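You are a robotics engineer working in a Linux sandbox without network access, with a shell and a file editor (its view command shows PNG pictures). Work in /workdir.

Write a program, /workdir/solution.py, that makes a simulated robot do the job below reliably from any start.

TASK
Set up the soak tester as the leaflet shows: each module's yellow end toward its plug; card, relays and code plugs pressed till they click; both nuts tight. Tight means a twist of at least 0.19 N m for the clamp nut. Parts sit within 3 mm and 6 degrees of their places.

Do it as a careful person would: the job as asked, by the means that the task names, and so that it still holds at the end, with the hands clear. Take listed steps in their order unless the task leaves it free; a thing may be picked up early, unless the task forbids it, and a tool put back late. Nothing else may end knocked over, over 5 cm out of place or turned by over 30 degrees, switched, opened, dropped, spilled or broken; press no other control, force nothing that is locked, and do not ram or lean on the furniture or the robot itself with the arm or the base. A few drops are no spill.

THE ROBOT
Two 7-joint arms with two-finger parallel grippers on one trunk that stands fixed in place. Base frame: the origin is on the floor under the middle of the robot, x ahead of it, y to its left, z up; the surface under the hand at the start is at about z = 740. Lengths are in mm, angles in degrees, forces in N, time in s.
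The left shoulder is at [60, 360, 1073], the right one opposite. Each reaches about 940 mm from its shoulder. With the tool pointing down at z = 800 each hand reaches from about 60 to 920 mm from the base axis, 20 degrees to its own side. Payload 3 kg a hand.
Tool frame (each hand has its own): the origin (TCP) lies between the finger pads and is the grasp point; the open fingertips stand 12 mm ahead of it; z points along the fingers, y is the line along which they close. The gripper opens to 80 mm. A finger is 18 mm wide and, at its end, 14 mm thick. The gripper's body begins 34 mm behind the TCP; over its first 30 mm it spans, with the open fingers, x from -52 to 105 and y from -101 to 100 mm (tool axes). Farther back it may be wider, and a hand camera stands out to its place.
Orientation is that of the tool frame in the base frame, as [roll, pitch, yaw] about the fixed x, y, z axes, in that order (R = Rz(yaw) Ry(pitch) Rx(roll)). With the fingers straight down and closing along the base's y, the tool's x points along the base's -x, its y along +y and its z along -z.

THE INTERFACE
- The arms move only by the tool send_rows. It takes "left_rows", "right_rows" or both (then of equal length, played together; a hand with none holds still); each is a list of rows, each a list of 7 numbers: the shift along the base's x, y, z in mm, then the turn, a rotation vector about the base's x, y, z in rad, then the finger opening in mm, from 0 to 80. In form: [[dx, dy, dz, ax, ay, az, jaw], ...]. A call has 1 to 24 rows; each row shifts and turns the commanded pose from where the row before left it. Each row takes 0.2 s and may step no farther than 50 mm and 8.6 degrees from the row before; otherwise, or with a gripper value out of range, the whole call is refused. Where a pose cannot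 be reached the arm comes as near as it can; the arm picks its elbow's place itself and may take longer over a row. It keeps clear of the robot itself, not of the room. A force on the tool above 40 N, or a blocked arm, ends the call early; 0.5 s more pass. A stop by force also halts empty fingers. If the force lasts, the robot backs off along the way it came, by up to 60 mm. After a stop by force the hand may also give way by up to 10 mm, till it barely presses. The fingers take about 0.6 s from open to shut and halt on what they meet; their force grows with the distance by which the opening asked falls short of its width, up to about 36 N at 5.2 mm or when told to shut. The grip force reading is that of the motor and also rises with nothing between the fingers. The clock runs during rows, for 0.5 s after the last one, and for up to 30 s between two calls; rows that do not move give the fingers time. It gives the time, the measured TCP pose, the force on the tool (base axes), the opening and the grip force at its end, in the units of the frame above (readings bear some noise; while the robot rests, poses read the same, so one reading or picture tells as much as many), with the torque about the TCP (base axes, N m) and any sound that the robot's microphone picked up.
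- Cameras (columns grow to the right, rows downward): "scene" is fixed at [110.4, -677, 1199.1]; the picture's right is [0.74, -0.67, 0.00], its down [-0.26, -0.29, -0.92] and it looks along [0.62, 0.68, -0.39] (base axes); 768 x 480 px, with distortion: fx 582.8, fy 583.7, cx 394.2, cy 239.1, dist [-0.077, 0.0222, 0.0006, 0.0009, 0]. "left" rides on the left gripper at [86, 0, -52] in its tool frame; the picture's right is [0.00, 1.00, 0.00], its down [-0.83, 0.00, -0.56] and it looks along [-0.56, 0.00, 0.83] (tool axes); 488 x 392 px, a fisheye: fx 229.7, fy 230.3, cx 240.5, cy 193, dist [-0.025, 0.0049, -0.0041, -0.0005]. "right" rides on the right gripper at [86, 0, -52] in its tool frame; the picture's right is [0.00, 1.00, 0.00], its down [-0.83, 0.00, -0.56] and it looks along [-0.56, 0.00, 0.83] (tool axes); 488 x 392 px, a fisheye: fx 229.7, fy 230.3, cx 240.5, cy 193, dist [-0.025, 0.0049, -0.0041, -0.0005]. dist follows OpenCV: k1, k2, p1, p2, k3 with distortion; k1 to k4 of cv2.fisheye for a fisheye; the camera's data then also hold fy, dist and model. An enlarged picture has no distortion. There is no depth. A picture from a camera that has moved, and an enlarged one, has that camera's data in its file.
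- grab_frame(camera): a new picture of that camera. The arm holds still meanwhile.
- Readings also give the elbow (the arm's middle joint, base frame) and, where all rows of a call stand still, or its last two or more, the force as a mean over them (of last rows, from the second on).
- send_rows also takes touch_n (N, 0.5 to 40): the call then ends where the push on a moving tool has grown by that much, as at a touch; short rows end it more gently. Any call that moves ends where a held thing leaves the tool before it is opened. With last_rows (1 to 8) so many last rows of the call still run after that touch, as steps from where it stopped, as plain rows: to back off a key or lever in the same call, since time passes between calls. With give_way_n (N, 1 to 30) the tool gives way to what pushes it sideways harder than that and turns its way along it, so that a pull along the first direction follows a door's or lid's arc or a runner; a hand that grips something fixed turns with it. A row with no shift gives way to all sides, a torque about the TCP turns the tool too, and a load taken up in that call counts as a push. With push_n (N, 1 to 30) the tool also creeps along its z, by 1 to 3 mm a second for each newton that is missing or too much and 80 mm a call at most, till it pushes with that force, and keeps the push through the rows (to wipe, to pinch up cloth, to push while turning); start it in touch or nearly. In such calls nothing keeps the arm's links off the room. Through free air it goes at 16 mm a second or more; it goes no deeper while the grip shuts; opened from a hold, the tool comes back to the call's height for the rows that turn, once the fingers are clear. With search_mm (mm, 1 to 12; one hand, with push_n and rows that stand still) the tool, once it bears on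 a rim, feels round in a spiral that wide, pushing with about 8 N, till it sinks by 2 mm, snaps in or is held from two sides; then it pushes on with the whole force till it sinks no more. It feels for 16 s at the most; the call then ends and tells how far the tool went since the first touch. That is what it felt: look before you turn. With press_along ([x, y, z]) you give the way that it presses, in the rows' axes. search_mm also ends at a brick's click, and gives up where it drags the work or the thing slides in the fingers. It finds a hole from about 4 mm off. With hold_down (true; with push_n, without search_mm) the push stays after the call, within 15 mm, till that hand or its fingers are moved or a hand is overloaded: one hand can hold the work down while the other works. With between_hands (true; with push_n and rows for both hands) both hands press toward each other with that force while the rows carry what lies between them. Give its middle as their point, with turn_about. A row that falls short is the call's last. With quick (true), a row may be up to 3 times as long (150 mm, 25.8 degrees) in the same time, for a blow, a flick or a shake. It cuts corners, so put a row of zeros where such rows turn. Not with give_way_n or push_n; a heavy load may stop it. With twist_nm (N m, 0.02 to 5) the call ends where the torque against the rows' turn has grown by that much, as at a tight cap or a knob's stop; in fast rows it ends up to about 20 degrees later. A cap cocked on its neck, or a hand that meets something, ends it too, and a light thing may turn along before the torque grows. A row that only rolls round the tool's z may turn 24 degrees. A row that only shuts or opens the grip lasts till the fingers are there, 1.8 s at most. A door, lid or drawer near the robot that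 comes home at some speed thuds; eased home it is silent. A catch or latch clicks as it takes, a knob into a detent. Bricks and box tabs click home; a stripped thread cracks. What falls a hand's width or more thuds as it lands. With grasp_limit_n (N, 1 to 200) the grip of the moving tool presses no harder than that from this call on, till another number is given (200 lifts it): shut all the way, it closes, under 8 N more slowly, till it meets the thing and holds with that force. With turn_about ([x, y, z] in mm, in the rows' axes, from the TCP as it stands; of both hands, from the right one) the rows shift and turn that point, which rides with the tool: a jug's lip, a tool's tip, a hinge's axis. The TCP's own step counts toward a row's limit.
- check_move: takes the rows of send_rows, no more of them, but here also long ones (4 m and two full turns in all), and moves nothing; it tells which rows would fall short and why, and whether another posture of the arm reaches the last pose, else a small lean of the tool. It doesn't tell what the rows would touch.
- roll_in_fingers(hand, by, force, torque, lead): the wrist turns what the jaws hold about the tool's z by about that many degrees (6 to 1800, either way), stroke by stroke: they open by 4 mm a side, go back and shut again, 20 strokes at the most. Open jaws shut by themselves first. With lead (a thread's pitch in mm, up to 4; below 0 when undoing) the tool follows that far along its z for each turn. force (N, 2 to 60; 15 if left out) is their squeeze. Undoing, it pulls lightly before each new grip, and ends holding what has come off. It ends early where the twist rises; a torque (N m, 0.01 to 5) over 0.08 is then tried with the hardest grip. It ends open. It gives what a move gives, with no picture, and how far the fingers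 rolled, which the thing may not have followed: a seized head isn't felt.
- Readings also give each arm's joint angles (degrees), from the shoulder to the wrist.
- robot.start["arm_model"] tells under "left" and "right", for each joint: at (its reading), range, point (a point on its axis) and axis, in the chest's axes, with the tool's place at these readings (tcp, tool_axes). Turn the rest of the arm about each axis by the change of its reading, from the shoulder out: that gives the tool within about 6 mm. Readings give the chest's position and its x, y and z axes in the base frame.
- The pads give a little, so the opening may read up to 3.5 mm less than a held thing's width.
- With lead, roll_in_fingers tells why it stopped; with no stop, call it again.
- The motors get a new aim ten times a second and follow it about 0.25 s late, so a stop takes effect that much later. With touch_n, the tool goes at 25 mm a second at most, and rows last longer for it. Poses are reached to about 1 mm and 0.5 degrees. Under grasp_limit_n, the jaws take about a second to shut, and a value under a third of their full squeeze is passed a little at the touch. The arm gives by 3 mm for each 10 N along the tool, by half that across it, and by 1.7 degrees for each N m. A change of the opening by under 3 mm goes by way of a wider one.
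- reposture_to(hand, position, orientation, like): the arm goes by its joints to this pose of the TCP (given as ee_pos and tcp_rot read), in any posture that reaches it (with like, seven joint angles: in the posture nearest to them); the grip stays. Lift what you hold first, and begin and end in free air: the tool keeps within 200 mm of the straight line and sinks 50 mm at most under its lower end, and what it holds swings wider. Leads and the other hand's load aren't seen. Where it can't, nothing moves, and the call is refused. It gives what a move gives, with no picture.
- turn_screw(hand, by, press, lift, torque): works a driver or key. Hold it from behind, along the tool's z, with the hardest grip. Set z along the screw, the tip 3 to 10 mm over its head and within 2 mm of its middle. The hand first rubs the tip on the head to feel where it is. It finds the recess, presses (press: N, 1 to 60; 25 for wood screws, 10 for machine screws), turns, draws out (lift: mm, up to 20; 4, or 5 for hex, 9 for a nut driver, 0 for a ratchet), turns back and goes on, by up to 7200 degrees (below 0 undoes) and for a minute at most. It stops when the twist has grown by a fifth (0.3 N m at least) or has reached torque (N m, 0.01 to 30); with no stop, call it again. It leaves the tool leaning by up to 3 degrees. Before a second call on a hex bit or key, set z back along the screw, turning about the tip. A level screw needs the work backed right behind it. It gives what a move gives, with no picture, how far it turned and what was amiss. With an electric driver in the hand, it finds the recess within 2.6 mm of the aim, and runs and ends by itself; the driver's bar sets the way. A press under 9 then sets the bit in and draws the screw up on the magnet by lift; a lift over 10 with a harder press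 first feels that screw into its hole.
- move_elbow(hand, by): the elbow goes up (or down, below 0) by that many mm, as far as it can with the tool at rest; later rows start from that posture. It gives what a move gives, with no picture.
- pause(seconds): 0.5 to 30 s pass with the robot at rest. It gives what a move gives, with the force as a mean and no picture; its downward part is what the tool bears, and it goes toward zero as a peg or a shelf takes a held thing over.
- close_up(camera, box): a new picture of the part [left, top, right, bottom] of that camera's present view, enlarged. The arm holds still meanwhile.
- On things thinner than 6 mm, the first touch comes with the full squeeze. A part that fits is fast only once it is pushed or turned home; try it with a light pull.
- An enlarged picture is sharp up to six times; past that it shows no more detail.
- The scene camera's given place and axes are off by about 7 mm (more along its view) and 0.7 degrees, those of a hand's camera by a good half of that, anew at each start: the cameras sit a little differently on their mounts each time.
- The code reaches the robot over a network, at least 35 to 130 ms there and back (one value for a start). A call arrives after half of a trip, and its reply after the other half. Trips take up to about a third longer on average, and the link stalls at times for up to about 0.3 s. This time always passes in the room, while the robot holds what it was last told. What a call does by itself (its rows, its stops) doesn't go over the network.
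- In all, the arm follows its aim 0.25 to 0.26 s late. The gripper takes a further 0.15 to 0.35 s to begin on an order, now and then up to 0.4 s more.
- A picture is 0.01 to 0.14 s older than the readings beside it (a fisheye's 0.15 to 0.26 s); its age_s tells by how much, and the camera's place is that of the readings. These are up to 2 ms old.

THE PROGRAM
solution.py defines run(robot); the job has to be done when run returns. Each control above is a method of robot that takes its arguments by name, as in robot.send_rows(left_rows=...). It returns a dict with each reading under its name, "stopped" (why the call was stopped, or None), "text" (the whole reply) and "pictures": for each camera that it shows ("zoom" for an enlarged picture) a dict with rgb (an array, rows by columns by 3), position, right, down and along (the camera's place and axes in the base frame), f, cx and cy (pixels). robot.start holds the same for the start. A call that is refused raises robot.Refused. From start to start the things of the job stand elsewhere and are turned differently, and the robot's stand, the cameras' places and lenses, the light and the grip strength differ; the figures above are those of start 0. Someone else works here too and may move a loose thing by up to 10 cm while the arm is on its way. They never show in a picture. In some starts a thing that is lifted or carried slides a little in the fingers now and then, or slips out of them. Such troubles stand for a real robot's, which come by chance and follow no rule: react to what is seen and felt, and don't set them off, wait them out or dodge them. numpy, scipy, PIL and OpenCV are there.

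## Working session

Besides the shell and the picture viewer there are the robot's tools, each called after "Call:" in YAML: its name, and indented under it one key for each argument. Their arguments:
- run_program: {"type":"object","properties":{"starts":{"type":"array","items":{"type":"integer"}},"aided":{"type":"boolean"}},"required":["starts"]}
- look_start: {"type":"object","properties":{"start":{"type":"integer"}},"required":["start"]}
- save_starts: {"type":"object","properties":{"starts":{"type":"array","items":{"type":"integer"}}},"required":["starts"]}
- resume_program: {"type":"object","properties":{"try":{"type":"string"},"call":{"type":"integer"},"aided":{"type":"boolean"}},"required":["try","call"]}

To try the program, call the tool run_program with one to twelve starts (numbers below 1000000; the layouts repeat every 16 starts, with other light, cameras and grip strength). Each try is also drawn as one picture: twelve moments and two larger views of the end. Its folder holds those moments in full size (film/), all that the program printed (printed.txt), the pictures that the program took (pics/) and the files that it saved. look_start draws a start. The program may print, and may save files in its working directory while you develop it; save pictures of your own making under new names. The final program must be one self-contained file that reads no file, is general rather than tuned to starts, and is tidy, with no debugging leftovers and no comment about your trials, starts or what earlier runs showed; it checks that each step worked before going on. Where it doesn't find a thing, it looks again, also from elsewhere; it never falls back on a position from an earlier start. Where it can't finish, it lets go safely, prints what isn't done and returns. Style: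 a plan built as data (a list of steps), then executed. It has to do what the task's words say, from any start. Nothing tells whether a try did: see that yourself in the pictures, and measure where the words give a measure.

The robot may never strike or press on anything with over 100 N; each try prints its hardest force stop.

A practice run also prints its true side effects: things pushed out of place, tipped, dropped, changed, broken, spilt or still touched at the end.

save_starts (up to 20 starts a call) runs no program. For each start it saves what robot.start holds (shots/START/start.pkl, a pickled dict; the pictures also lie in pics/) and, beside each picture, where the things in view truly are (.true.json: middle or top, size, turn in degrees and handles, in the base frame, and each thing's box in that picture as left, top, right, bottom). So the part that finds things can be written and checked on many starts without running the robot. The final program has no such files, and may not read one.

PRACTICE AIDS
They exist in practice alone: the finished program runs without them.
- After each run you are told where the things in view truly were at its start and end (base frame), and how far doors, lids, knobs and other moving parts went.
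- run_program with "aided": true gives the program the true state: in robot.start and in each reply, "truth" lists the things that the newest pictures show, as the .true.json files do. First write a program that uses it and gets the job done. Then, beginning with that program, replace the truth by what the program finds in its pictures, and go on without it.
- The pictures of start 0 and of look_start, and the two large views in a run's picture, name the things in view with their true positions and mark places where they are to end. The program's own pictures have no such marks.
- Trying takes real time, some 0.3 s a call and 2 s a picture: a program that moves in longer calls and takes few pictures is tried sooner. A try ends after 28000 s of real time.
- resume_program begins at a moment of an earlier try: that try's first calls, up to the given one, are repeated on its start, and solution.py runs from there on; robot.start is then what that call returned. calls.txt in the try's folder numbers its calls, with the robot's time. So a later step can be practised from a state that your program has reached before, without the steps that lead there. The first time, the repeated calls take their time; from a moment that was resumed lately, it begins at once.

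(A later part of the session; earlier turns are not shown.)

```bash
cd /workdir && cat -n src/e_cell.py | sed -n 1,270p
```

```text
     1	
     2	
     3	# ---------------------------------------------------------------- the work
     4	
     5	@dataclass
     6	class Step:
     7	    name: str
     8	    kind: Kind
     9	    seat: np.ndarray
    10	
    11	
    12	PLAN = ([Step(f'socket {n}', SOCKET, shift(0, y)) for n, y in enumerate(CHANNELS, 1)]
    13	        + [Step(f'module {n}', MODULE, shift(0, y, 8.2)) for n, y in enumerate(CHANNELS, 1)]
    14	        + [Step('card', CARD, shift(SLOT_X, 0, 2.5))]
    15	        + [Step(f'relay {n}', RELAY, shift(RELAY_X, y)) for n, y in enumerate(CHANNELS, 1)]
    16	        + [Step(kind.name, kind, shift(PLUG_X, y)) for kind, y in zip(PLUGS, CHANNELS)]
    17	        + [Step('clamp bar', BAR, shift(STUD_X))]
    18	        + [Step('left nut', NUT, shift(STUD_X, STUD_Y, 34)), Step('right nut', NUT, shift(STUD_X, -STUD_Y, 34))])
    19	
    20	ATTEMPTS = 8
    21	HAND_OVER_COST = 14.0
    22	SEARCH = ((0, 0), (1.1, 0), (-1.1, 0), (0, 0.9), (0, -0.9), (2.2, 0), (-2.2, 0),
    23	          (1.2, 1.1), (-1.2, -1.1), (1.2, -1.1), (-1.2, 1.1), (3.3, 0), (-3.3, 0))
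    24	NUT_LEAD, NUT_TORQUES = 1.25, (0.34, 0.28, 0.24, 0.24)
    25	SURVEYS = (((-100, 130, 226), (-100, 330, 226)),
    26	           ((-60, 50, 200), (-60, 240, 200), (-70, 440, 200)),
    27	           ((-140, 90, 260), (-140, 390, 260)))
    28	
    29	
    30	@dataclass
    31	class Load:
    32	    """A part in the fingers: its pose in the tool's frame, how well it fitted that, and the opening."""
    33	    leg: Leg
    34	    held: np.ndarray
    35	    share: float
    36	    width: float
    37	
    38	
    39	class Cell:
    40	    """The two arms and what is known of the things on the bench."""
    41	
    42	    def __init__(self, robot):
    43	        self.arms = [Arm(robot, 'left'), Arm(robot, 'right')]
    44	        self.parts, self.holder, self.leaflet = [], [], []
    45	        self.busy, self.load, self.troubled = None, None, False
    46	
    47	    def solids(self, without=None):
    48	        return (TESTER + self.holder + self.leaflet
    49	                + [box.at(part.pose) for part in self.parts if part is not without for box in part.kind.solids])
    50	
    51	    def loose(self, kind):
    52	        return [part for part in self.parts if part.kind is kind and not part.seated]
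    53	
    54	    def wanted(self, kind):
    55	        return sum(step.kind is kind for step in PLAN) - sum(p.kind is kind and p.seated for p in self.parts)
    56	
    57	    # ---- moving about
    58	
    59	    def park(self, arm):
    60	        goal = inverse(arm.frame) @ tool_pose([480, 470 * arm.side, 1020])
    61	        arm.move(shift(z=max(0, goal[2, 3] - 160 - arm.aim[2, 3])) @ arm.aim, goal, step=45)
    62	
    63	    def use(self, arm):
    64	        """One arm works at a time; the other waits at the side."""
    65	        if self.busy not in (None, arm):
    66	            self.park(self.busy)
    67	        self.busy = arm
    68	
    69	    def travel(self, arm, goal, jaw=None):
    70	        """Goes up, across and down; a load is carried no higher than it has to be."""
    71	        load = self.load
    72	        solids = self.solids(load and load.leg.part)
    73	        opening = load.width if load else max(arm.reading('width'), jaw or 0)
    74	        if jaw and room_for_hand(arm.aim, opening, solids) < 4:
    75	            arm.move(shift(z=45) @ arm.aim, step=20)
    76	        start = arm.aim
    77	
    78	        def clear(stops, berth):
    79	            return all(room_for_hand(pose, opening, solids, berth + 1) > berth
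    80	                       and (not load or room_for_part(load.leg.part.kind, pose @ load.held, solids, 7) > 6)
    81	                       for a, b in zip(stops, stops[1:]) for pose in
    82	                       arm.between(a, b, np.linspace(0, 1, int(max(gap(a, b) / 8, angle_between(a, b) / 4)) + 2)))
    83	
    84	        def way(height, corner):
    85	            a, b = (shift(z=max(0, height - pose[2, 3])) @ pose for pose in (start, goal))
    86	            if not corner:
    87	                return [a, b]
    88	            middle = arm.between(a, b, [0.5])[0]
    89	            middle[:2, 3] = (a[0, 3], b[1, 3]) if a[0, 3] < b[0, 3] else (b[0, 3], a[1, 3])
    90	            return [a, middle, b]
    91	
    92	        if not load and gap(start, goal) < 150 and clear([start, goal], 6):
    93	            arm.move(goal, step=25, jaw=jaw)
    94	            return
    95	        lowest = min(start[2, 3], goal[2, 3])
    96	        if load and gap(start, goal) > 30:
    97	            lowest = max(lowest, BENCH + 24 + goal[2, 3] - (goal @ load.held)[2, 3])
    98	        for height, corner in product(np.arange(lowest, 240, 6), (False, True) if load else (False,)):
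    99	            stops = way(height, corner)
   100	            if clear(stops, 6 if load else 20):
   101	                break
   102	        else:
   103	            stops = way(140, False)
   104	        stops = [start, *stops, goal]
   105	        arm.move(*(b for a, b in zip(stops, stops[1:]) if gap(a, b) > 0.1 or b is goal), step=25 if load else 40, jaw=jaw)
   106	
   107	    # ---- looking
   108	
   109	    def prepare(self):
   110	        for arm in self.arms:
   111	            self.park(arm)
   112	        for arm in self.arms:
   113	            self.use(arm)
   114	            for x, y in ((680, 110), (640, 0), (680, 250), (600, 150)):
   115	                arm.move(tool_pose([x, y * arm.side, 980]))
   116	                arm.gain = bench_gain(arm.picture())
   117	                tester = find_tester(arm.picture())
   118	                if tester is not None:
   119	                    break
   120	            else:
   121	                raise Trouble('the tester is not to be seen')
   122	            arm.work_in(tester)
   123	            for attempt in range(3):
   124	                try:
   125	                    calibrate(arm)
   126	                    gauge_fingers(arm)
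   127	                    break
   128	                except Trouble:
   129	                    if attempt == 2:
   130	                        raise
   131	                    arm.move(shift(z=60) @ arm.aim, step=20)
   132	
   133	    def survey(self, round_number=0):
   134	        """Looks the bench over with both hands and notes the loose parts anew."""
   135	        seen, wide = [], []
   136	        for arm in sorted(self.arms, key=lambda a: a is not self.busy):
   137	            self.use(arm)
   138	            zooms = []
   139	            for x, y, z in SURVEYS[round_number % len(SURVEYS)]:
   140	                self.travel(arm, tool_pose([x, y * arm.side, z]), jaw=80)
   141	                wide.append(arm.picture())
   142	                zooms += [arm.close_up(prism(rect(middle, y * arm.side, depth, 270), BENCH), 0)
   143	                          for middle, depth in ((-140, 200), (60, 240))]
   144	            seen.append((zooms, wide[-len(zooms) // 2:]))
   145	        self.leaflet = self.leaflet or [box for box in [find_leaflet(wide)] if box]
   146	        before, self.parts = self.parts, [part for part in self.parts if part.seated or part.astray]
   147	        dump('survey', 'bar', [v for zooms, whole in seen for v in zooms + whole], [(p.kind.name, p.pose) for p in before])  #DBG
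   148	        for kind in KINDS:
   149	            level = BENCH + (6 if kind is CARD else 0)
   150	            solids = [PLATE] + [box.at(part.pose) for part in self.parts for box in part.kind.solids]
   151	            solids += self.holder * (kind is not CARD)
   152	            last_seen = [part.pose for part in before if part.kind is kind and part not in self.parts]
   153	            found = [f for zooms, whole in seen if self.wanted(kind)
   154	                     for f in recognise(zooms + whole * (kind is BAR), kind, level, solids, last_seen)]
   155	            for f in distinct(found, kind)[:self.wanted(kind) - len(self.loose(kind))]:
   156	                self.parts.append(Part(kind, f.pose))
   157	                if kind is CARD:
   158	                    self.holder = [HOLDER.at(shift(*f.pose[:3, 3]) @ turn(z=yaw_of(f.pose)))]
   159	        log('survey', round_number, {k.name: self.wanted(k) - len(self.loose(k)) for k in KINDS if self.wanted(k) != len(self.loose(k))}, [b.pose[:2, 3] for b in self.leaflet])  #DBG
   160	
   161	    def viewpoints(self, arm, kind, pose, hover, solids):
   162	        """Two poses over the hover pose from which the part is seen from well apart."""
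   163	        corners = apply(pose, kind.box.corners())
   164	        axes, rays = turn(z=yaw_of(hover @ DOWN)), []
   165	        for ahead, aside, up in product((-20, 10, 40, 70), (0, 50, -50), np.array([35, 70]) + 0.4 * max(kind.size)):
   166	            tool = shift(*apply(axes, [ahead, aside, up])) @ hover
   167	            lens = arm.lens(tool)
   168	            if (arm.reaches(tool) and lens.inside(lens.project(corners), 12).all()
   169	                    and room_for_hand(tool, 80, solids, 16) > 15):
   170	                ray = lens.eye - corners.mean(0)
   171	                rays.append((tool, ray / np.linalg.norm(ray)))
   172	        if len(rays) < 2:
   173	            return [shift(z=up) @ hover for up in (90, 45)]
   174	        last = (hover @ MOUNT)[:3, 3] - corners.mean(0)
   175	        last /= np.linalg.norm(last)
   176	        a, b = min(combinations(rays, 2), key=lambda p: max(p[0][1] @ p[1][1], p[0][1] @ last, p[1][1] @ last)
   177	                   - 0.05 * max(p[0][1][2], p[1][1][2]))
   178	        return sorted((a[0], b[0]), key=lambda tool: -tool[2, 3])
   179	
   180	    def look_round(self, point, size):
   181	        """Close views of a spot from four sides, by the hand that gets the farthest round it."""
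   182	        solids, best = self.solids(), (np.inf, None, None)
   183	        for arm in self.arms:
   184	            options = []
   185	            for yaw, lean, ahead in product(range(-135, 136, 45), (0, 15, 30), (0, 40, 80)):
   186	                tool = tool_pose(point, yaw, lean) @ shift(-ahead, 0, -70 - 0.8 * size)
   187	                if arm.reaches(tool, 700) and room_for_hand(tool, 80, solids, 21) > 20:
   188	                    ray = (tool @ MOUNT)[:3, 3] - point
   189	                    options.append((tool, ray / np.linalg.norm(ray)))
   190	            chosen = sorted(options, key=lambda option: option[1][2])[-1:]
   191	            while len(chosen) < min(4, len(options)):
   192	                chosen.append(min(options, key=lambda option: max(option[1] @ ray for _, ray in chosen)))
   193	            bunching = sum(a[1] @ b[1] for a, b in combinations(chosen, 2)) - 0.1 * (arm is self.busy)
   194	            if len(chosen) == 4 and bunching < best[0]:
   195	                best = (bunching, arm, [tool for tool, _ in chosen])
   196	        _, arm, tools = best
   197	        if arm is None:
   198	            return []
   199	        self.use(arm)
   200	        views = []
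   201	        for tool in sorted(tools, key=lambda tool: arm.stretch(tool)[1]):
   202	            self.travel(arm, tool, jaw=80)
   203	            views.append(arm.close_up(block(0, 0, size, size, -size / 4, size / 4).at(shift(*point)).corners(), 14))
   204	        return views
   205	
   206	    def measure(self, views, part, pose, reaches):
   207	        """The pose of a part that lies about, from close views."""
   208	        kind = part.kind
   209	        lean = 3 if kind is CARD or part.astray else 0.15
   210	        spread = (6, 6, 1 if len(views) > 1 else 0.1, lean, lean, 0.01 if kind is NUT else 15)
   211	        found = fit(views, kind, pose, spread, reaches, self.solids(part))
   212	        log('  seen', len(views), (found.pose - pose)[:3, 3], round(found.share, 2), round(found.last_share, 2), 'z', round(found.pose[2, 3], 1))  #DBG
   213	        doubtful = found.share < 0.7 and kind is not BAR and coloured(views[0], kind, found.pose) < 0.15
   214	        if doubtful or found.share < 0.55 or found.last_share < 0.42:
   215	            part.astray = False
   216	            raise Trouble(f'the {kind.name} is not where it was')
   217	        return found.pose
   218	
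   219	    def look_in_hand(self, view, part, held, reaches=(4, 2, 1, 0.6, 0.4), pivoting=False):
   220	        """The part's pose in the tool's frame. One view doesn't tell its distance, so it is taken to
   221	        have slid straight up or down, unless it is known to have turned between the pads too."""
   222	        about = view.tool if part.kind is BAR else view.tool @ held @ part.kind.box.pose
   223	        axes = shift(*about[:3, 3]) @ turn(z=yaw_of(view.tool @ DOWN))
   224	        spread = (1, 0.5, 3, 0.3, 6, 0.7) if pivoting or part.kind is BAR else (0.02, 0.5, 3, 0.3, 0.02, 0.5)
   225	        found = fit([view], part.kind, view.tool @ held, spread, reaches, self.solids(part), axes)
   226	        return replace(found, pose=inverse(view.tool) @ found.pose)
   227	
   228	    # ---- choosing the way
   229	
   230	    def choose(self, step):
   231	        """The next carry toward a seat: straight there, or to a spot where a better grip can be had."""
   232	        best, bound = None, np.inf
   233	        parts = [part for part in self.loose(step.kind) if part.astray] or self.loose(step.kind)
   234	        for part in parts:
   235	            leg = best_leg(self.arms, part, step.seat, self.solids(part), True, bound)
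   236	            best, bound = (leg, leg.cost) if leg else (best, bound)
   237	        if step.kind is CARD or bound < HAND_OVER_COST:
   238	            return best
   239	        for spot in free_spots(step.kind, self.solids(), (-120, step.seat[1, 3] / 2 + 40 * (step.kind is not NUT))):
   240	            second = best_leg(self.arms, Part(step.kind, spot), step.seat, self.solids(), True, bound - HAND_OVER_COST)
   241	            for part in parts if second else ():
   242	                rest = second.cost + HAND_OVER_COST
   243	                leg = best_leg(self.arms, part, spot, self.solids(part), False, 2 * (bound - rest))
   244	                best, bound = (leg, leg.cost / 2 + rest) if leg else (best, bound)
   245	        return best
   246	
   247	    # ---- taking and putting
   248	
   249	    def take(self, leg):
   250	        """Looks at the part from three sides, grips it and lifts it clear."""
   251	        arm, part, grip, pose = leg.arm, leg.part, leg.grip, leg.start
   252	        kind, solids = part.kind, self.solids(part)
   253	        self.use(arm)
   254	        rise = grip.back(pose, kind.size[2] + TIP + 14 - grip.tool[2, 3])
   255	        first, second = self.viewpoints(arm, kind, pose, rise @ pose @ grip.tool, solids)
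   256	        self.travel(arm, first, jaw=80)
   257	        views = [arm.close_up(apply(pose, kind.box.corners()), 14)]
   258	        pose = self.measure(views, part, pose, (6, 3, 1.5, 0.7))
   259	        self.travel(arm, second)
   260	        views.append(arm.close_up(apply(pose, kind.box.corners())))
   261	        pose = self.measure(views, part, pose, (3, 1.5, 0.7))
   262	        arm.set_jaw(grip.width + 9)
   263	        self.travel(arm, rise @ pose @ grip.tool)
   264	        views.append(arm.close_up(apply(pose, kind.box.corners())))
   265	        part.pose = pose = self.measure(views, part, pose, (1.5, 0.8, 0.5, 0.4))
   266	        arm.move(shift(z=arm.overhang) @ pose @ grip.tool, step=6, touch_n=8)
   267	        width = arm.set_jaw(0)
   268	        if not grip.width - 5 < width < grip.width + 2:
   269	            raise Trouble(f'the fingers did not close on the {kind.name}')
   270	        view = arm.close_up(apply(pose, kind.box.corners()), 6)
```

```bash
cd /workdir && cat -n src/e_cell.py | sed -n 270,520p; cat src/dev_run.py src/dev_rec.py src/dev_drop.py off.py t.py lg
```

```text
   270	        view = arm.close_up(apply(pose, kind.box.corners()), 6)
   271	        held = self.centred(grip, inverse(view.tool) @ pose)
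   272	        found = self.look_in_hand(view, part, held)
   273	        log('  grip', width, (view.tool @ (found.pose - held))[:3, 3], turn_of(found.pose @ inverse(held)), round(found.share, 2))  #DBG
   274	        dump('take', kind.name, views + [view], pose)  #DBG
   275	        self.load = Load(leg, found.pose, found.share, width)
   276	        arm.move(shift(z=16 if kind is CARD or part.astray else 8) @ arm.aim, step=5)
   277	        part.astray = False
   278	
   279	    @staticmethod
   280	    def centred(grip, held):
   281	        """The pose in the hand after the pads have squared the part up and brought it to their middle."""
   282	        middle = apply(held, grip.tool[:3, 3])
   283	        across = held[:3, :3] @ grip.tool[:3, 1]
   284	        return shift(middle[0], 0, middle[2]) @ turn(*np.degrees(np.cross(across, [0, 1, 0]))) @ shift(*-middle) @ held
   285	
   286	    def check_load(self):
   287	        """Makes sure that the part is still in the fingers, and notes how it has slid there."""
   288	        load = self.load
   289	        arm, part = load.leg.arm, load.leg.part
   290	        if abs(arm.reading('width') - load.width) > 3:
   291	            raise Trouble(f'the {part.kind.name} has left the fingers')
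   292	        view = arm.close_up(apply(arm.pose @ load.held, part.kind.box.corners()), 20)
   293	        now = self.look_in_hand(view, part, load.held, (1, 0.6, 0.4))
   294	        if now.share < 0.85 * load.share:
   295	            now = max(now, self.look_in_hand(view, part, load.held), key=lambda found: found.count)
   296	        if now.share < 0.65 * load.share:
   297	            log('  PIVOT?', round(now.share, 2))  #DBG
   298	            now = self.look_in_hand(view, part, now.pose, pivoting=True)
   299	        log('  hand', (view.tool @ (now.pose - load.held))[:3, 3], turn_of(now.pose @ inverse(load.held)), round(now.share, 2), arm.reading('width'))  #DBG
   300	        dump('hand', part.kind.name, [view], view.tool @ load.held)  #DBG
   301	        if now.share > 0.6 * load.share:
   302	            load.held = now.pose
   303	
   304	    def height_over(self, goal):
   305	        return (self.load.leg.arm.pose @ self.load.held)[2, 3] - goal[2, 3]
   306	
   307	    def let_go(self, goal):
   308	        """Opens the fingers a little and draws the hand up."""
   309	        load, self.load = self.load, None
   310	        arm, part = load.leg.arm, load.leg.part
   311	        arm.set_jaw(load.width + 5)
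   312	        part.pose = goal
   313	        arm.move(load.leg.grip.back(goal, part.kind.size[2] + 18) @ arm.aim, step=8)
   314	
   315	    def set_down(self, goal):
   316	        """Stands the load on the bench."""
   317	        load = self.load
   318	        arm = load.leg.arm
   319	        self.travel(arm, shift(z=9) @ goal @ inverse(load.held))
   320	        self.check_load()
   321	        arm.move(shift(z=4) @ goal @ inverse(load.held), step=3, touch_n=6)
   322	        arm.feel(9, 3)
   323	        log('  down', round(self.height_over(goal), 2))  #DBG
   324	        self.let_go(goal)
   325	
   326	    def hover(self, seat):
   327	        """Brings the load over its seat and sees how it lies in the fingers."""
   328	        load = self.load
   329	        self.travel(load.leg.arm, shift(z=HANDLING[load.leg.part.kind].entry + 8) @ seat @ inverse(load.held))
   330	        self.check_load()
   331	
   332	    def guide_in(self, seat):
   333	        """Lowers the load onto its guides, trying round about if it lands beside them."""
   334	        load = self.load
   335	        arm, kind = load.leg.arm, load.leg.part.kind
   336	        how, solids = HANDLING[kind], self.solids(load.leg.part)
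   337	        tool = seat @ inverse(load.held)
   338	        release = next((lift for lift in np.arange(0, how.drop, 0.25)
   339	                        if room_for_hand(shift(z=lift - arm.overhang) @ tool, load.width + 5, solids) > 0.2), how.drop)
   340	        for n, across in enumerate(SEARCH):
   341	            if n % 3 == 2:
   342	                self.check_load()
   343	                tool = seat @ inverse(load.held)
   344	            aim = shift(*apply(turn(z=yaw_of(tool @ DOWN)), [*across, 0])) @ tool
   345	            for height in (5, 3.5, 2)[n > 0:]:
   346	                arm.move(shift(z=how.entry + height) @ aim, step=2)
   347	            log('  over', across, (arm.pose - aim)[:2, 3], end='')  #DBG
   348	            arm.feel(how.entry + 2 - (release - 0.5 if release else -3), 10 if how.clicks else 8)
   349	            log(' left', round(self.height_over(seat), 2), 'of', release, (arm.pose - aim)[:2, 3], arm.reading('wrist_force'), arm.heard)  #DBG
   350	            if 'snap' in arm.heard or self.height_over(seat) < max(min(release + 1, how.entry - 1.4), how.entry - 3):
   351	                return release
   352	            arm.move(shift(z=how.entry + 4 - self.height_over(seat)) @ arm.aim, step=2)
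   353	        raise Trouble(f'the {kind.name} does not go in')
   354	
   355	    def press_home(self, seat):
   356	        arm = self.load.leg.arm
   357	        for force in (15, 22, 30):
   358	            if 'snap' not in arm.heard:
   359	                arm.feel(self.height_over(seat) + 0.7 * force, force)
   360	                log('  press', force, round(self.height_over(seat), 2), arm.heard)  #DBG
   361	        if 'snap' not in arm.heard:
   362	            raise Trouble('no click was heard')
   363	
   364	    def screw_on(self, seat):
   365	        """Sets the nut on its stud, turns it till the thread has caught, and runs it down."""
   366	        load = self.load
   367	        arm = load.leg.arm
   368	        yaws = arm.stroke(seat @ inverse(load.held))
   369	        arm.move(shift(z=HANDLING[NUT].entry + 8) @ seat @ turn(z=yaws[0]) @ inverse(load.held))
   370	        for height in (5, 3.5, 2):
   371	            arm.move(shift(z=HANDLING[NUT].entry + height) @ seat @ turn(z=yaws[0]) @ inverse(load.held), step=2)
   372	        arm.feel(9, 4)
   373	        log('  on stud', round(self.height_over(seat), 2), (arm.pose @ load.held - seat)[:2, 3], arm.reading('wrist_force'), CALLS[0], yaws[0], yaws[-1])  #DBG
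   374	        arm.play([arm.aim @ turn(z=yaws[0] - yaw) for yaw in yaws], push_n=5)
   375	        arm.restart()
   376	        log('  caught', round(self.height_over(seat), 2), (arm.pose @ load.held - seat)[:2, 3], arm.reading('wrist_force'), arm.reply['stopped'])  #DBG
   377	        for _ in range(5):
   378	            arm.command('roll_in_fingers', hand=arm.name, by=1500, force=20, torque=0.15, lead=NUT_LEAD)
   379	            arm.restart()
   380	            log('  roll', round(self.height_over(seat), 2), arm.reply['stopped'], arm.reply['fingers rolled'], arm.reply['strokes'], arm.reading('width'), arm.heard)  #DBG
   381	            if arm.reply['stopped']:
   382	                break
   383	        arm.jaw = load.width = NUT.size[0] + 10
   384	
   385	    def tighten(self, arm, seat):
   386	        """Turns a nut that is down with the hardest grip, until the wrist feels enough twist."""
   387	        start = seat @ tool_pose((0, 0, 16), 30 - 50 * arm.side - yaw_of(seat))
   388	        self.travel(arm, shift(z=30) @ start, jaw=NUT.size[0] + 12)
   389	        for torque in NUT_TORQUES:
   390	            arm.move(start, step=6, touch_n=8)
   391	            if abs(arm.set_jaw(0) - NUT.size[0]) > 4:
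   392	                raise Trouble('the nut is not on its stud')
   393	            twists = []
   394	            for _ in range(3):
   395	                arm.play([arm.aim])
   396	                twists.append(arm.reading('wrist_torque')[2])
   397	            stopped = arm.play([start @ turn(z=3 * k) for k in range(1, 25)],
   398	                               twist_nm=max(torque - float(np.mean(twists)), 0.1))
   399	            log('  twist', torque, np.round(twists, 2), stopped and stopped[:90], arm.reading('wrist_torque')[2], arm.reading('grasp_force'), arm.heard)  #DBG
   400	            arm.set_jaw(NUT.size[0] + 12)
   401	            if stopped and 'torque' in stopped:
   402	                return
   403	        raise Trouble('the nut does not come tight')
   404	
   405	    def inspect(self, arm, part):
   406	        """Looks from two sides whether a part lies as it should."""
   407	        kind, seat, solids = part.kind, part.pose, self.solids(part)
   408	        corners = apply(seat, kind.box.corners())
   409	        views = [arm.close_up(corners, 12)]
   410	        self.travel(arm, self.viewpoints(arm, kind, seat, arm.aim, solids)[1])
   411	        views.append(arm.close_up(corners, 12))
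   412	        found = fit(views, kind, seat, (2, 2, 2, 4, 4, 0.01 if kind is NUT else 4), (3, 1.5, 0.8, 0.5), solids)
   413	        off = inverse(seat) @ found.pose
   414	        log('  seated', off[:3, 3], turn_of(off), round(found.share, 2))  #DBG
   415	        dump('seated', kind.name, views, seat)  #DBG
   416	        if found.share < 0.5 or np.hypot(*off[:2, 3]) > 2 or off[2, 3] > 1.3 or angle_between(seat, found.pose) > 3.5:
   417	            part.pose, part.astray = found.pose, True
   418	            raise Trouble(f'the {kind.name} does not lie right')
   419	
   420	    def seat(self, leg):
   421	        """Puts the load in its place and makes sure that it sits there."""
   422	        arm, part, seat = leg.arm, leg.part, leg.goal
   423	        clicks = HANDLING[part.kind].clicks
   424	        self.hover(seat)
   425	        arm.heard = ''
   426	        if part.kind is NUT:
   427	            self.screw_on(seat)
   428	        else:
   429	            release = self.guide_in(seat)
   430	            if clicks:
   431	                self.press_home(seat)
   432	            elif self.height_over(seat) > release + 1:
   433	                arm.feel(self.height_over(seat) - release + 6, 12)
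   434	                log('  more', round(self.height_over(seat), 2))  #DBG
   435	        self.let_go(seat)
   436	        if not clicks:
   437	            self.inspect(arm, part)
   438	        if part.kind is NUT:
   439	            self.tighten(arm, seat)
   440	        part.seated = True
   441	
   442	    def recover(self):
   443	        """After trouble: gets the hand empty and clear."""
   444	        arm, load = self.busy, self.load
   445	        if load and abs(arm.reading('width') - load.width) < 3:
   446	            part = load.leg.part
   447	            if PLATE.distance((arm.pose @ load.held)[None, :3, 3] * [1, 1, 0])[0] < 1:
   448	                arm.move(shift(z=HANDLING[part.kind].entry + 8) @ arm.aim, step=4)
   449	            spots = [part.pose] * bool(part.pose[2, 3] < BENCH + 8) + free_spots(part.kind, self.solids(), arm.aim[:2, 3])
   450	            stances = [stance(arm, part.kind, load.leg.grip, spot, self.solids(part), False)[1] for spot in spots]
   451	            self.set_down(next((pose for pose in stances if pose is not None), part.pose))
   452	        else:
   453	            self.load = None
   454	            arm.set_jaw(arm.reading('width') + 6)
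   455	            arm.move(shift(z=max(0, 90 - arm.aim[2, 3])) @ arm.aim, step=10)
   456	            if load:  #DBG
   457	                log('LOST', load.leg.part.kind.name, 'from', load.leg.start[:3, 3], 'stop', arm.aim[:3, 3], 'call', CALLS[0], arm.heard)  #DBG
   458	                mid = (load.leg.start[:3, 3] + arm.aim[:3, 3]) / 2  #DBG
   459	                vs = []  #DBG
   460	                for dy in (60, -60):  #DBG
   461	                    p = tool_pose([min(mid[0], -20), mid[1] + dy, 130], 0, 10)  #DBG
   462	                    if arm.reaches(p):  #DBG
   463	                        self.travel(arm, p, jaw=80)  #DBG
   464	                        vs += [arm.picture(), arm.close_up(prism(rect(*mid[:2], 130, 130), BENCH))]  #DBG
   465	                dump('lost', load.leg.part.kind.name, vs, load.leg.start)  #DBG
   466	
   467	    def carry_out(self, step):
   468	        """Does one step of the plan, in several attempts if need be."""
   469	        surveys = 0
   470	        for attempt in range(ATTEMPTS):
   471	            try:
   472	                if self.troubled:
   473	                    self.recover()
   474	                    if not any(part.astray for part in self.parts):
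   475	                        self.survey(surveys)
   476	                        surveys += 1
   477	                    self.troubled = False
   478	                leg = self.choose(step)
   479	                if leg is None:
   480	                    raise Trouble(f'no {step.kind.name} is within reach')
   481	                log(step.name, 'call', CALLS[0], leg.arm.name, 'final' if leg.final else f'via {leg.goal[:2, 3]}', round(leg.cost, 1), leg.start[:2, 3], round(yaw_of(leg.start)), 'grip', leg.grip.width, leg.grip.tool[:3, 3], turn_of(leg.grip.tool @ DOWN).round())  #DBG
   482	                self.take(leg)
   483	                if leg.final:
   484	                    self.seat(leg)
   485	                    return
   486	                self.set_down(leg.goal)
   487	            except Trouble as trouble:
   488	                print(f'{step.name}: {trouble}')
   489	                log('TROUBLE call', CALLS[0], self.busy.pose[:3, 3], self.busy.heard)  #DBG
   490	                self.troubled = True
   491	                if surveys > 2:  #DBG
   492	                    break  #DBG
   493	        raise Trouble(f'{step.name}: given up')
   494	
   495	    def stand_down(self):
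   496	        """Puts down what is held and takes the hands out of the way."""
   497	        for action in [self.recover] * self.troubled + [lambda: self.park(self.busy)] * bool(self.busy):
   498	            try:
   499	                action()
   500	            except Trouble as trouble:
   501	                print(trouble)
   502	
   503	
   504	def run(robot):
   505	    cell, left_to_do = Cell(robot), list(PLAN)
   506	    try:
   507	        cell.prepare()
   508	        cell.survey()
   509	        while left_to_do:
   510	            cell.carry_out(left_to_do[0])
   511	            del left_to_do[0]
   512	    except Trouble as trouble:
   513	        print(trouble)
   514	        print('not done:', ', '.join(step.name for step in left_to_do))
   515	    cell.stand_down()


def run(robot):
    robot = Rec(robot)
    cell = resumed(robot)
    try:
        if cell is None:
            cell = Cell(robot)
            cell.prepare()
            cell.survey()
        for n, step in enumerate(PLAN):
            if n < SKIP + sum(p.seated for p in cell.parts):
                continue
            keep(cell)
            cell.carry_out(step)
        arm = cell.arms[0]
        cell.use(arm)
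        seat = PLAN[-2].seat
        cell.travel(arm, seat @ tool_pose((0, 0, 60), -30), jaw=38)
        cell.probe(arm, seat)
        arm.move(shift(z=50) @ arm.aim)
    except Trouble as trouble:
        print('NOT DONE', trouble)
    cell.stand_down()


# ---- development recorder
import pickle as _pk, zlib as _zl
np.set_printoptions(precision=2, suppress=True, linewidth=200)
CALLS = [0]
_LOG = open('log.txt', 'w'); _DUMP = open('dump.pkl', 'wb'); _PICS = {}
def log(*a, **k): print(*a, **k, file=_LOG, flush=True)
_print = print
def print(*a, **k):
    _print(*a, **k)
    if 'file' not in k: _print('!!', *a, file=_LOG, flush=True)
def dump(tag, name, views, pose):
    _pk.dump((tag, name, [(v.data['call'], v.camera, v.tool, v.opening, v.gain) for v in views], pose), _DUMP); _DUMP.flush()
class Rec:
    def __init__(s, robot):
        s._r = robot; s.start = robot.start; s.Refused = robot.Refused; s._f = open('rec.pkl', 'wb'); s._save('start', {}, robot.start)
    def _save(s, name, kw, r):
        for p in r.get('pictures', {}).values(): p['call'] = CALLS[0]
        r = dict(r); r['pictures'] = {k: {**p, 'rgb': cv2.imencode('.jpg', np.asarray(p['rgb']), [cv2.IMWRITE_JPEG_QUALITY, 97, cv2.IMWRITE_JPEG_SAMPLING_FACTOR, cv2.IMWRITE_JPEG_SAMPLING_FACTOR_444])[1]} for k, p in r.get('pictures', {}).items()}
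        _pk.dump((name, kw, r), s._f); s._f.flush()
    def __getattr__(s, name):
        f = getattr(s._r, name)
        def call(**kw):
            r = f(**kw); CALLS[0] += 1; s._save(name, kw, r); return r
        return call

RESUME = None
SKIP = 0
_STATES = open('states.pkl', 'wb')
def keep(cell):
    arms = [{k: v for k, v in vars(a).items() if k != 'robot'} for a in cell.arms]
    for a in arms:
        a['reply'] = {k: v for k, v in a['reply'].items() if k != 'pictures'}
        a['first_picture'] = {**a['first_picture'], 'rgb': np.zeros_like(a['first_picture']['rgb'])}
    box = lambda bs: [(b.pose, b.half, b.radius) for b in bs]
    st = dict(call=CALLS[0], arms=arms, parts=[(p.kind.name, {k: v for k, v in vars(p).items() if k != 'kind'}) for p in cell.parts], holder=box(cell.holder), leaflet=box(cell.leaflet), busy=cell.arms.index(cell.busy))
    _pk.dump((CALLS[0], _zl.compress(_pk.dumps(st))), _STATES); _STATES.flush()
def resumed(robot):
    if RESUME is None: return None
    import base64
    st = _pk.loads(_zl.decompress(base64.b64decode(RESUME)))
    real = Arm.__init__; Arm.__init__ = lambda s, r, n: None
    cell = Cell(robot); Arm.__init__ = real
    for a, d in zip(cell.arms, st['arms']): vars(a).update(d); a.robot = robot
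    names = {k.name: k for k in KINDS}
    cell.parts = [Part(names[n], **d) for n, d in st['parts']]
    cell.holder = [Box(*b) for b in st['holder']]; cell.leaflet = [Box(*b) for b in st['leaflet']]; cell.busy = cell.arms[st['busy']]
    log('resumed at', st['call'])
    return cell


def truth_of(arm, kind, taken):
    names = {'socket': 'test socket', 'module': 'reference module', 'card': 'logger card', 'nut': 'nut'}
    r = arm.robot.grab_frame(camera=arm.name)
    name = names.get(kind.name, 'code plug' if 'plug' in kind.name else kind.name)
    T = r['truth']; T = T['things'] if isinstance(T, dict) else T
    return [t for t in T if name in t['name']]


def run(robot):
    robot = Rec(robot)
    cell = Cell(robot)
    cell.prepare()
    cell.survey()
    rng = np.random.default_rng(int(abs(cell.arms[0].correction[0, 3]) * 1e6))
    for n, step in enumerate(PLAN):
        drop = rng.random() < (1 if step.kind in (CARD,) else 0.5 if step.kind in (BAR, NUT) else 0.3 if n < 8 else 0.6)
        if n < 8 and n % 2 and not drop: pass
        try:
            if not drop:
                if step.kind is MODULE and not any(p.kind is SOCKET and p.seated and gap(p.pose, step.seat) < 12 for p in cell.parts): continue
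                if step.kind is NUT and not any(p.kind is BAR and p.seated and gap(p.pose, PLAN[17].seat) < 1 for p in cell.parts): drop = True
                else:
                    for _ in range(2):
                        leg = cell.choose(step); cell.take(leg)
                        if leg.final: cell.seat(leg); break
                        cell.set_down(leg.goal)
                    continue
            leg = cell.choose(step)
            if leg is None: continue
            cell.take(leg)
            if not leg.final and rng.random() < 0.6:
                cell.set_down(leg.goal); leg = cell.choose(step); cell.take(leg)
            arm, load = leg.arm, cell.load
            goal = shift(z=HANDLING[step.kind].entry + 8 if leg.final else 9) @ leg.goal @ inverse(load.held)
            real = arm.move; got = []
            arm.move = lambda *goals, **kw: got.extend(goals)
            cell.travel(arm, goal); arm.move = real
            poses = arm.path(got, 25); k = int(rng.integers(2, max(len(poses) - 3, 3)))
            axes = arm.frame[:3, :3]; poses = poses[:min(k + 5, len(poses))]
            if len(poses) > 24: arm.play(poses[:-24]); k -= len(poses) - 24; poses = poses[-24:]
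            rows = [np.r_[axes @ (b - a)[:3, 3], axes @ np.radians(turn_of(b @ inverse(a))), 0 if i < k else load.width + 3] for i, (a, b) in enumerate(zip([arm.aim, *poses], poses))]
            arm.command('send_rows', **{f'{arm.name}_rows': np.round(rows, 5).tolist()}); arm.restart()
            cell.load = None; arm.set_jaw(load.width + 6)
            at = poses[min(k + 1, len(poses) - 1)] @ load.held
            arm.move(shift(z=60) @ arm.aim)
            cell.parts.remove(leg.part)
            for back in range(0, 200, 20):
                p = tool_pose([at[0, 3] - back, at[1, 3], 170], 0, 10)
                if arm.reaches(p): break
            cell.travel(arm, p, jaw=80)
            T = truth_of(arm, step.kind, None)
            known = [apply(p.pose, p.kind.box.pose[:3, 3]) for p in cell.parts]
            T = [(apply(inverse(arm.frame), t['centre']), t) for t in T]
            T = [(c, t) for c, t in T if min(np.linalg.norm(c - q) for q in known) > 7]
            if not T: log('DROP', step.kind.name, at[:3, 3], 'not seen'); continue
            c, t = min(T, key=lambda x: np.linalg.norm(x[0] - at[:3, 3]))
            log('DROP', step.kind.name, at[:3, 3], '->', c, 'yaw', t['yaw'], 'tilt', t['tilt'], t['foot_top_z'])
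            views = cell.look_round(c, max(step.kind.size))
            dump('stray', step.kind.name, views, (c, t, [(p.kind.name, p.pose) for p in cell.parts]))
            part = Part(step.kind, shift(*(c - [0, 0, step.kind.size[2] / 2])) @ turn(z=t['yaw'] + 90), seated=True); cell.parts.append(part)
            if rng.random() < 0.25 or step.kind in (CARD, BAR):
                cell.survey(int(rng.integers(3)))
        except (Trouble, AttributeError) as trouble:
            log('!!', step.name, trouble)
            try: cell.recover(); cell.survey()
            except Trouble as t: log('!!', t); cell.load = None
    cell.survey(0)
    cell.stand_down()
# offline helpers
import pickle, glob, json, time
log=print
for _f in ('a_base','b_tester','c_parts','c_strays','d_plan'): exec(open(f'/workdir/src/{_f}.py').read())
np.set_printoptions(precision=2, suppress=True, linewidth=170)
class FakeArm:
    def __init__(s,corr,frame,gain=np.ones(3),w=80): s.correction,s.frame,s.gain,s.w=corr,frame,gain,w
    def reading(s,what): return s.w
def surveys():
    for d in sorted(glob.glob('runs/009_*')+glob.glob('runs/010_*')):
        S=pickle.load(open(d+'/survey.pkl','rb')); n=int(d.split('start')[1]); out={}
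        for arm in ('left','right'):
            pics,corr,tester=S[arm]
            g=bench_gain(View(pics[3],FakeArm(corr,np.eye(4))))
            out[arm]=([View(p,FakeArm(corr,tester,g)) for p in pics],tester)
        yield n,out,json.load(open(f'shots/{n}/pics/000_scene.true.json'))['things']
def draw(view,items,solids=()):
    im=np.clip(view.rgb,0,255).astype(np.uint8).copy()
    for kind,pose in items:
        for sh in kind.shapes:
            p,n=outline_of(view,kind,sh,pose,solids)
            if len(p):
                for q in view.project(apply(pose,p)): cv2.circle(im,tuple(int(round(a)) for a in q),0,(255,0,255),-1)
    return im[::-1,::-1]
def save(ims,name,cols=4,scale=1.0):
    h=max(i.shape[0] for i in ims); w=max(i.shape[1] for i in ims)
    W=np.zeros((h*((len(ims)+cols-1)//cols),w*min(cols,len(ims)),3),np.uint8)
    for k,i in enumerate(ims): W[k//cols*h:k//cols*h+i.shape[0],k%cols*w:k%cols*w+i.shape[1]]=i
    if scale!=1: W=cv2.resize(W,None,fx=scale,fy=scale,interpolation=cv2.INTER_AREA)
    cv2.imwrite(name,W[...,::-1])
from PIL import Image
CAL0={'right':np.array([-0.13,-2.17,1.51,-0.11,0.05,-0.47]),'left':np.array([0.74,2.38,6.02,-0.07,-0.21,-0.08])}
BRD0={'right':nudge(np.array([779.67,-50.77,754.11,0,0,0.1])),'left':nudge(np.array([780.18,-50.61,753.39,0,0,-0.05]))}
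def load4(k,arm):
    f=f'runs/004_start0/pics/{k:03d}_zoom'; c=json.load(open(f+'.json')); c['rgb']=np.array(Image.open(f+'.png').convert('RGB'))
    return View(c,FakeArm(nudge(CAL0[arm]),BRD0[arm],np.ones(3)*1.05))
def records(d):
    out=[]
    with open(sorted(glob.glob(f'runs/{d}*'))[0]+'/rec.pkl','rb') as f:
        while True:
            try: out.append(pickle.load(f))
            except EOFError: return out
def pic(R,i):
    p=list(R[i][2]['pictures'].values())[0]
    return {**p,'rgb':cv2.imdecode(p['rgb'],1)}
KN={k.name:k for k in KINDS}; KN['bar']=BAR
def dumps(d,R=None):
    R=R or records(d); out=[]
    with open(sorted(glob.glob(f'runs/{d}*'))[0]+'/dump.pkl','rb') as f:
        while True:
            try: tag,name,vs,pose=pickle.load(f)
            except EOFError: return out
            views=[]
            for call,cam,tool,op,gain in vs:
                v=View(pic(R,call),FakeArm(np.eye(4),np.eye(4),gain,op)); v.camera,v.tool=cam,tool; v.call=call; v.arm=R[call][1]['camera']; views.append(v)
            out.append((tag,KN[name],views,pose))
def cell_of(d,call=None):
    import zlib,types
    g=globals()
    if 'Cell' not in g or True:
        g.setdefault('CALLS',[0]); g['dump']=lambda *a:None
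        exec(open('/workdir/src/e_cell.py').read(),g)
    f=open(sorted(glob.glob(f'runs/{d}*'))[0]+'/states.pkl','rb'); S={}
    while True:
        try: c,z=pickle.load(f); S[c]=z
        except EOFError: break
    st=pickle.loads(zlib.decompress(S[call or min(S)]))
    real=Arm.__init__; Arm.__init__=lambda s,r,n:None; cell=Cell(None); Arm.__init__=real
    for a,dd in zip(cell.arms,st['arms']): vars(a).update(dd)
    cell.parts=[Part(KN[n],dd['pose'],dd['seated']) for n,dd in st['parts']]
    cell.holder=[Box(*b) for b in st['holder']]; cell.leaflet=[Box(*b) for b in st['leaflet']]; cell.busy=cell.arms[st['busy']]
    return cell
def strays():
    out=[]
    for n,k,vs,info in pickle.load(open('/tmp/strays.pkl','rb')):
        views=[]
        for data,cam,tool,op,gain in vs:
            v=View(data,FakeArm(np.eye(4),np.eye(4),gain,op)); v.camera,v.tool=cam,tool; views.append(v)
        out.append((n,KN[k],views,info))
    return out
def im8(v,size=None):
    im=np.clip(v.rgb,0,255).astype(np.uint8)[::-1,::-1]
    return im if size is None else cv2.resize(im,(size,size),interpolation=cv2.INTER_AREA)
from off import *
import off,collections,sys
S=strays(); out=pickle.load(open('/tmp/located.pkl','rb')); rng=np.random.default_rng(1); ims=[]
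if len(sys.argv)==1: off.log=lambda *a,**k:None
for i in [int(a) for a in sys.argv[1:]] or range(len(S)):
    n,kind,views,(c,t,kn)=S[i]
    parts=[(KN[a],p) for a,p in kn]
    solids=TESTER+[b.at(p) for k,p in parts for b in k.solids]
    known=collections.defaultdict(list,black=TESTER[1:],green=[PLATE])
    for k,p in parts:
        for col in PAINT[k]: known[col]=known[col]+[k.box.at(p)]
    f=locate(views,kind,c+rng.normal(size=3)*6,known,solids)
    out[i]=(kind.name,f,kn)
    ims+=[cv2.resize(draw(v,[(kind,f)]*(f is not None),solids),(300,300),interpolation=cv2.INTER_AREA) for v in views]
    if f is None: print(i,kind.name,'NONE'); continue
    err=kind.middle(f)-c
    if np.linalg.norm(err)>2.6 or abs(tilt_of(f)-t['tilt'])>1.2 or len(sys.argv)>1: print(i,kind.name,err.round(1),round(tilt_of(f)),t['tilt'])
pickle.dump(out,open('/tmp/located.pkl','wb')); save(ims[:20],'/tmp/a.png')
#!/bin/bash
for d in /workdir/runs/$1*; do echo "== $d"; sed 's/  */ /g' $d/log.txt | grep -v '^ seen [12]' | cut -c1-${W:-200}; done
```

```bash
cd /workdir && ls /tmp/strays.pkl /tmp/located.pkl && (python t.py > /tmp/t_out.txt 2>&1 &) ; nproc; W=170 ./lg 016_start21 | grep -n -A28 '^card' | head -60; W=170 ./lg 016_start30 | tail -32
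```

```text
/tmp/located.pkl
/tmp/strays.pkl
2
119:card call 571 right final 3.4 [ 114.43 -306.83] -8 grip 60.0 [ 0. 0. 42.35] [ 0. -20. 0.]
120-!! card: the card is not where it was
121-TROUBLE call 575 [ 118.4 -358.4 157.51] 
122-survey 0 {} [array([254.35, -91.29])]
123:card call 594 right final 3.4 [ 115.14 -306.48] -6 grip 60.0 [ 0. 0. 42.35] [ 0. -20. 0.]
124- seen 3 [ 0.04 -0.34 -0.4 ] 0.85 0.62 z -7.5
125- grip 59.6 [-0.03 -0.19 -0.05] [ 0.1 0. -0.21] 0.7
126- hand [-0. 0.06 1.02] [-0.02 -0. 0.07] 0.5 59.7
127- over (0, 0) [ 0.92 -0.67] left 4.42 of 0.0 [0.44 0.03] [2.8 1.5 1.4] snap
128- over (1.1, 0) [-0.66 0.03] left 4.42 of 0.0 [-0.66 0.03] [-0.3 0. 0.6] snap
129- hand [0. 0.09 0.2 ] [-0.04 -0. 0.03] 0.49 59.7
130- over (-1.1, 0) [ 0.7 -0.35] left 4.71 of 0.0 [1.21 0.05] [ 5.6 2.9 -0.7] snappopsnap
131- over (0, 0.9) [-1. -0.24] left 4.51 of 0.0 [ 0.31 -0.94] [ 3.4 -1.5 0.6] snappopsnappopsnap
132- over (0, -0.9) [-0.19 0.76] left 4.51 of 0.0 [0.21 0.96] [0.2 0.4 1.2] snappopsnappopsnappopsnap
133- hand [0. 0. 0.05] [-0.03 -0. 0.01] 0.48 59.7
134- over (2.2, 0) [-0.2 -0.37] left 4.46 of 0.0 [-0.59 0.03] [-2.7 0.4 -0.6] snappopsnappopsnappopsnapsnap
135- over (-2.2, 0) [ 0.8 -0.67] left 3.95 of 0.0 [ 0.21 -0.17] [ 5.3 2.2 -0.6] snappopsnappopsnappopsnapsnappopsnap
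136- over (1.2, 1.1) [-2.3 -0.37] left 10.66 of 0.0 [-0.8 -0.17] [ 0.9 -2.5 1.4] snappopsnappopsnappopsnapsnappopsnappop
137- hand [0. 0.05 0.62] [-0.1 -0. 0.07] 0.51 59.7
138- over (-1.2, -1.1) [0.51 1.61] left 4.36 of 0.0 [1.12 1.11] [15.1 4.5 -2.2] snappopsnappopsnappopsnapsnappopsnappopsnap
139- over (1.2, -1.1) [-1.18 1.21] left 4.35 of 0.0 [-1.28 1.11] [ 1.2 2.5 -0.9] snappopsnappopsnappopsnapsnappopsnappopsnap
140- over (-1.2, 1.1) [ 0. -0.59] left 11.36 of 0.0 [ 0.3 -0.49] [ 1.4 -0.8 0.9] snappopsnappopsnappopsnapsnappopsnappopsnappop
141- hand [ 0. -0.04 0.02] [-0.02 -0. 0. ] 0.5 59.7
142- over (3.3, 0) [-2.5 0.67] left 3.84 of 0.0 [-1.59 -0.03] [-3.5 -5.1 2.5] snappopsnappopsnappopsnapsnappopsnappopsnappopsnap
143- over (-3.3, 0) [0.4 0.57] left 4.07 of 0.0 [ 3.11 -0.14] [ 7.9 2.2 -1.7] snappopsnappopsnappopsnapsnappopsnappopsnappopsnappopsnap
144-!! card: the card does not go in
145-TROUBLE call 666 [61.88 -0.84 55.6 ] snappopsnappopsnappopsnapsnappopsnappopsnappopsnappopsnappop
146- hand [0.01 0.03 0.49] [-0.04 -0. -0.02] 0.5 59.7
147-!! card: the right arm was stopped: stopped in row 3 (right hand): the force on the tool changed by as much as was asked; the commanded pose now lies on the row's line, a
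148-TROUBLE call 670 [ 113.87 -306.78 47.16] snappopsnappopsnappopsnapsnappopsnappopsnappopsnappopsnappop
149- hand [ 0. 0.02 -1.23] [ 0.01 0. -0.12] 0.5 59.7
150- down 11.14
151-survey 1 {'card': 1} [array([254.35, -91.29])]
 grip 25.1 [ 0. -0.09 0.57] [ 0.08 -0. -0. ] 0.87
 hand [-0. -0.05 -0.06] [ 0.03 -0. -0. ] 1.0 25.1
 on stud 7.93 [ 0.13 -0.03] [ 1.2 0.6 -0.1] 577
 roll 4.03 None 1120.0 7 39.5 
 roll 0.44 None 900.0 6 40.4 
 roll 0.33 None 309.0 7 39.9 
 roll 0.43 the twist at the wrist rose to the torque asked for 2.0 2 38.8 
 probe 34.1 [(1.3, 0.05), (3.0, -0.07), (4.5, -0.04), (5.7, 0.18), (7.2, 0.18), (8.4, 0.11), (14.3, 0.33), (20.4, 0.29), (26.6, 0.08), (32.6, 0.09), (38.9, -0.04), (44.5,
 seated [-0.13 0.56 0.35] [ 0.47 0.78 -0. ] 0.94
right nut call 602 right final 1.4 [ 39.52 -166.15] -66 grip 26.0 [ 0. 0. 16.] [0. 0. 0.]
 seen 3 [-0.05 0.06 0.18] 0.97 0.9 z -14.5
 grip 25.1 [-0.1 -0.04 0.82] [-0. -0. -0.] 1.0
 hand [-0. 0.02 -0.03] [ 0.01 -0. 0. ] 1.0 25.1
 on stud 7.55 [0.08 0.09] [ 1.9 0. -2.1] 620
 roll 8.36 the grip shut on nothing 100.0 2 0.1 
 probe 34.2 [(1.3, 0.13), (2.6, 0.18), (4.0, 0.17), (5.6, 0.14), (7.1, 0.18), (8.6, 0.11), (14.8, 0.2), (20.6, 0.17), (26.6, 0.15), (32.7, 0.14), (38.5, 0.21), (44.6, 0.1
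 seated [-1.63 -1.46 1. ] [-9.67 -0.43 -0. ] 0.1
!! right nut: the nut does not lie right
TROUBLE call 642 [ 23.11 -59.08 164.15] 
right nut call 644 right final 1.2 [ 6.37 -123.46] 75 grip 26.0 [ 0. 0. 16.] [0. 0. 0.]
!! right nut: the nut is not where it was
TROUBLE call 646 [ 14.76 -82.33 121.6 ] 
survey 0 {'nut': 1} [array([249.5 , -69.16])]
!! right nut: no nut is within reach
TROUBLE call 665 [-99.59 331.32 225.59] 
survey 1 {'nut': 1} [array([249.5 , -69.16])]
!! right nut: no nut is within reach
TROUBLE call 692 [ -71.56 -439.98 201.42] 
survey 2 {'nut': 1} [array([249.5 , -69.16])]
!! right nut: no nut is within reach
TROUBLE call 711 [-139.86 389.57 259.95] 
!! NOT DONE right nut: given up
```

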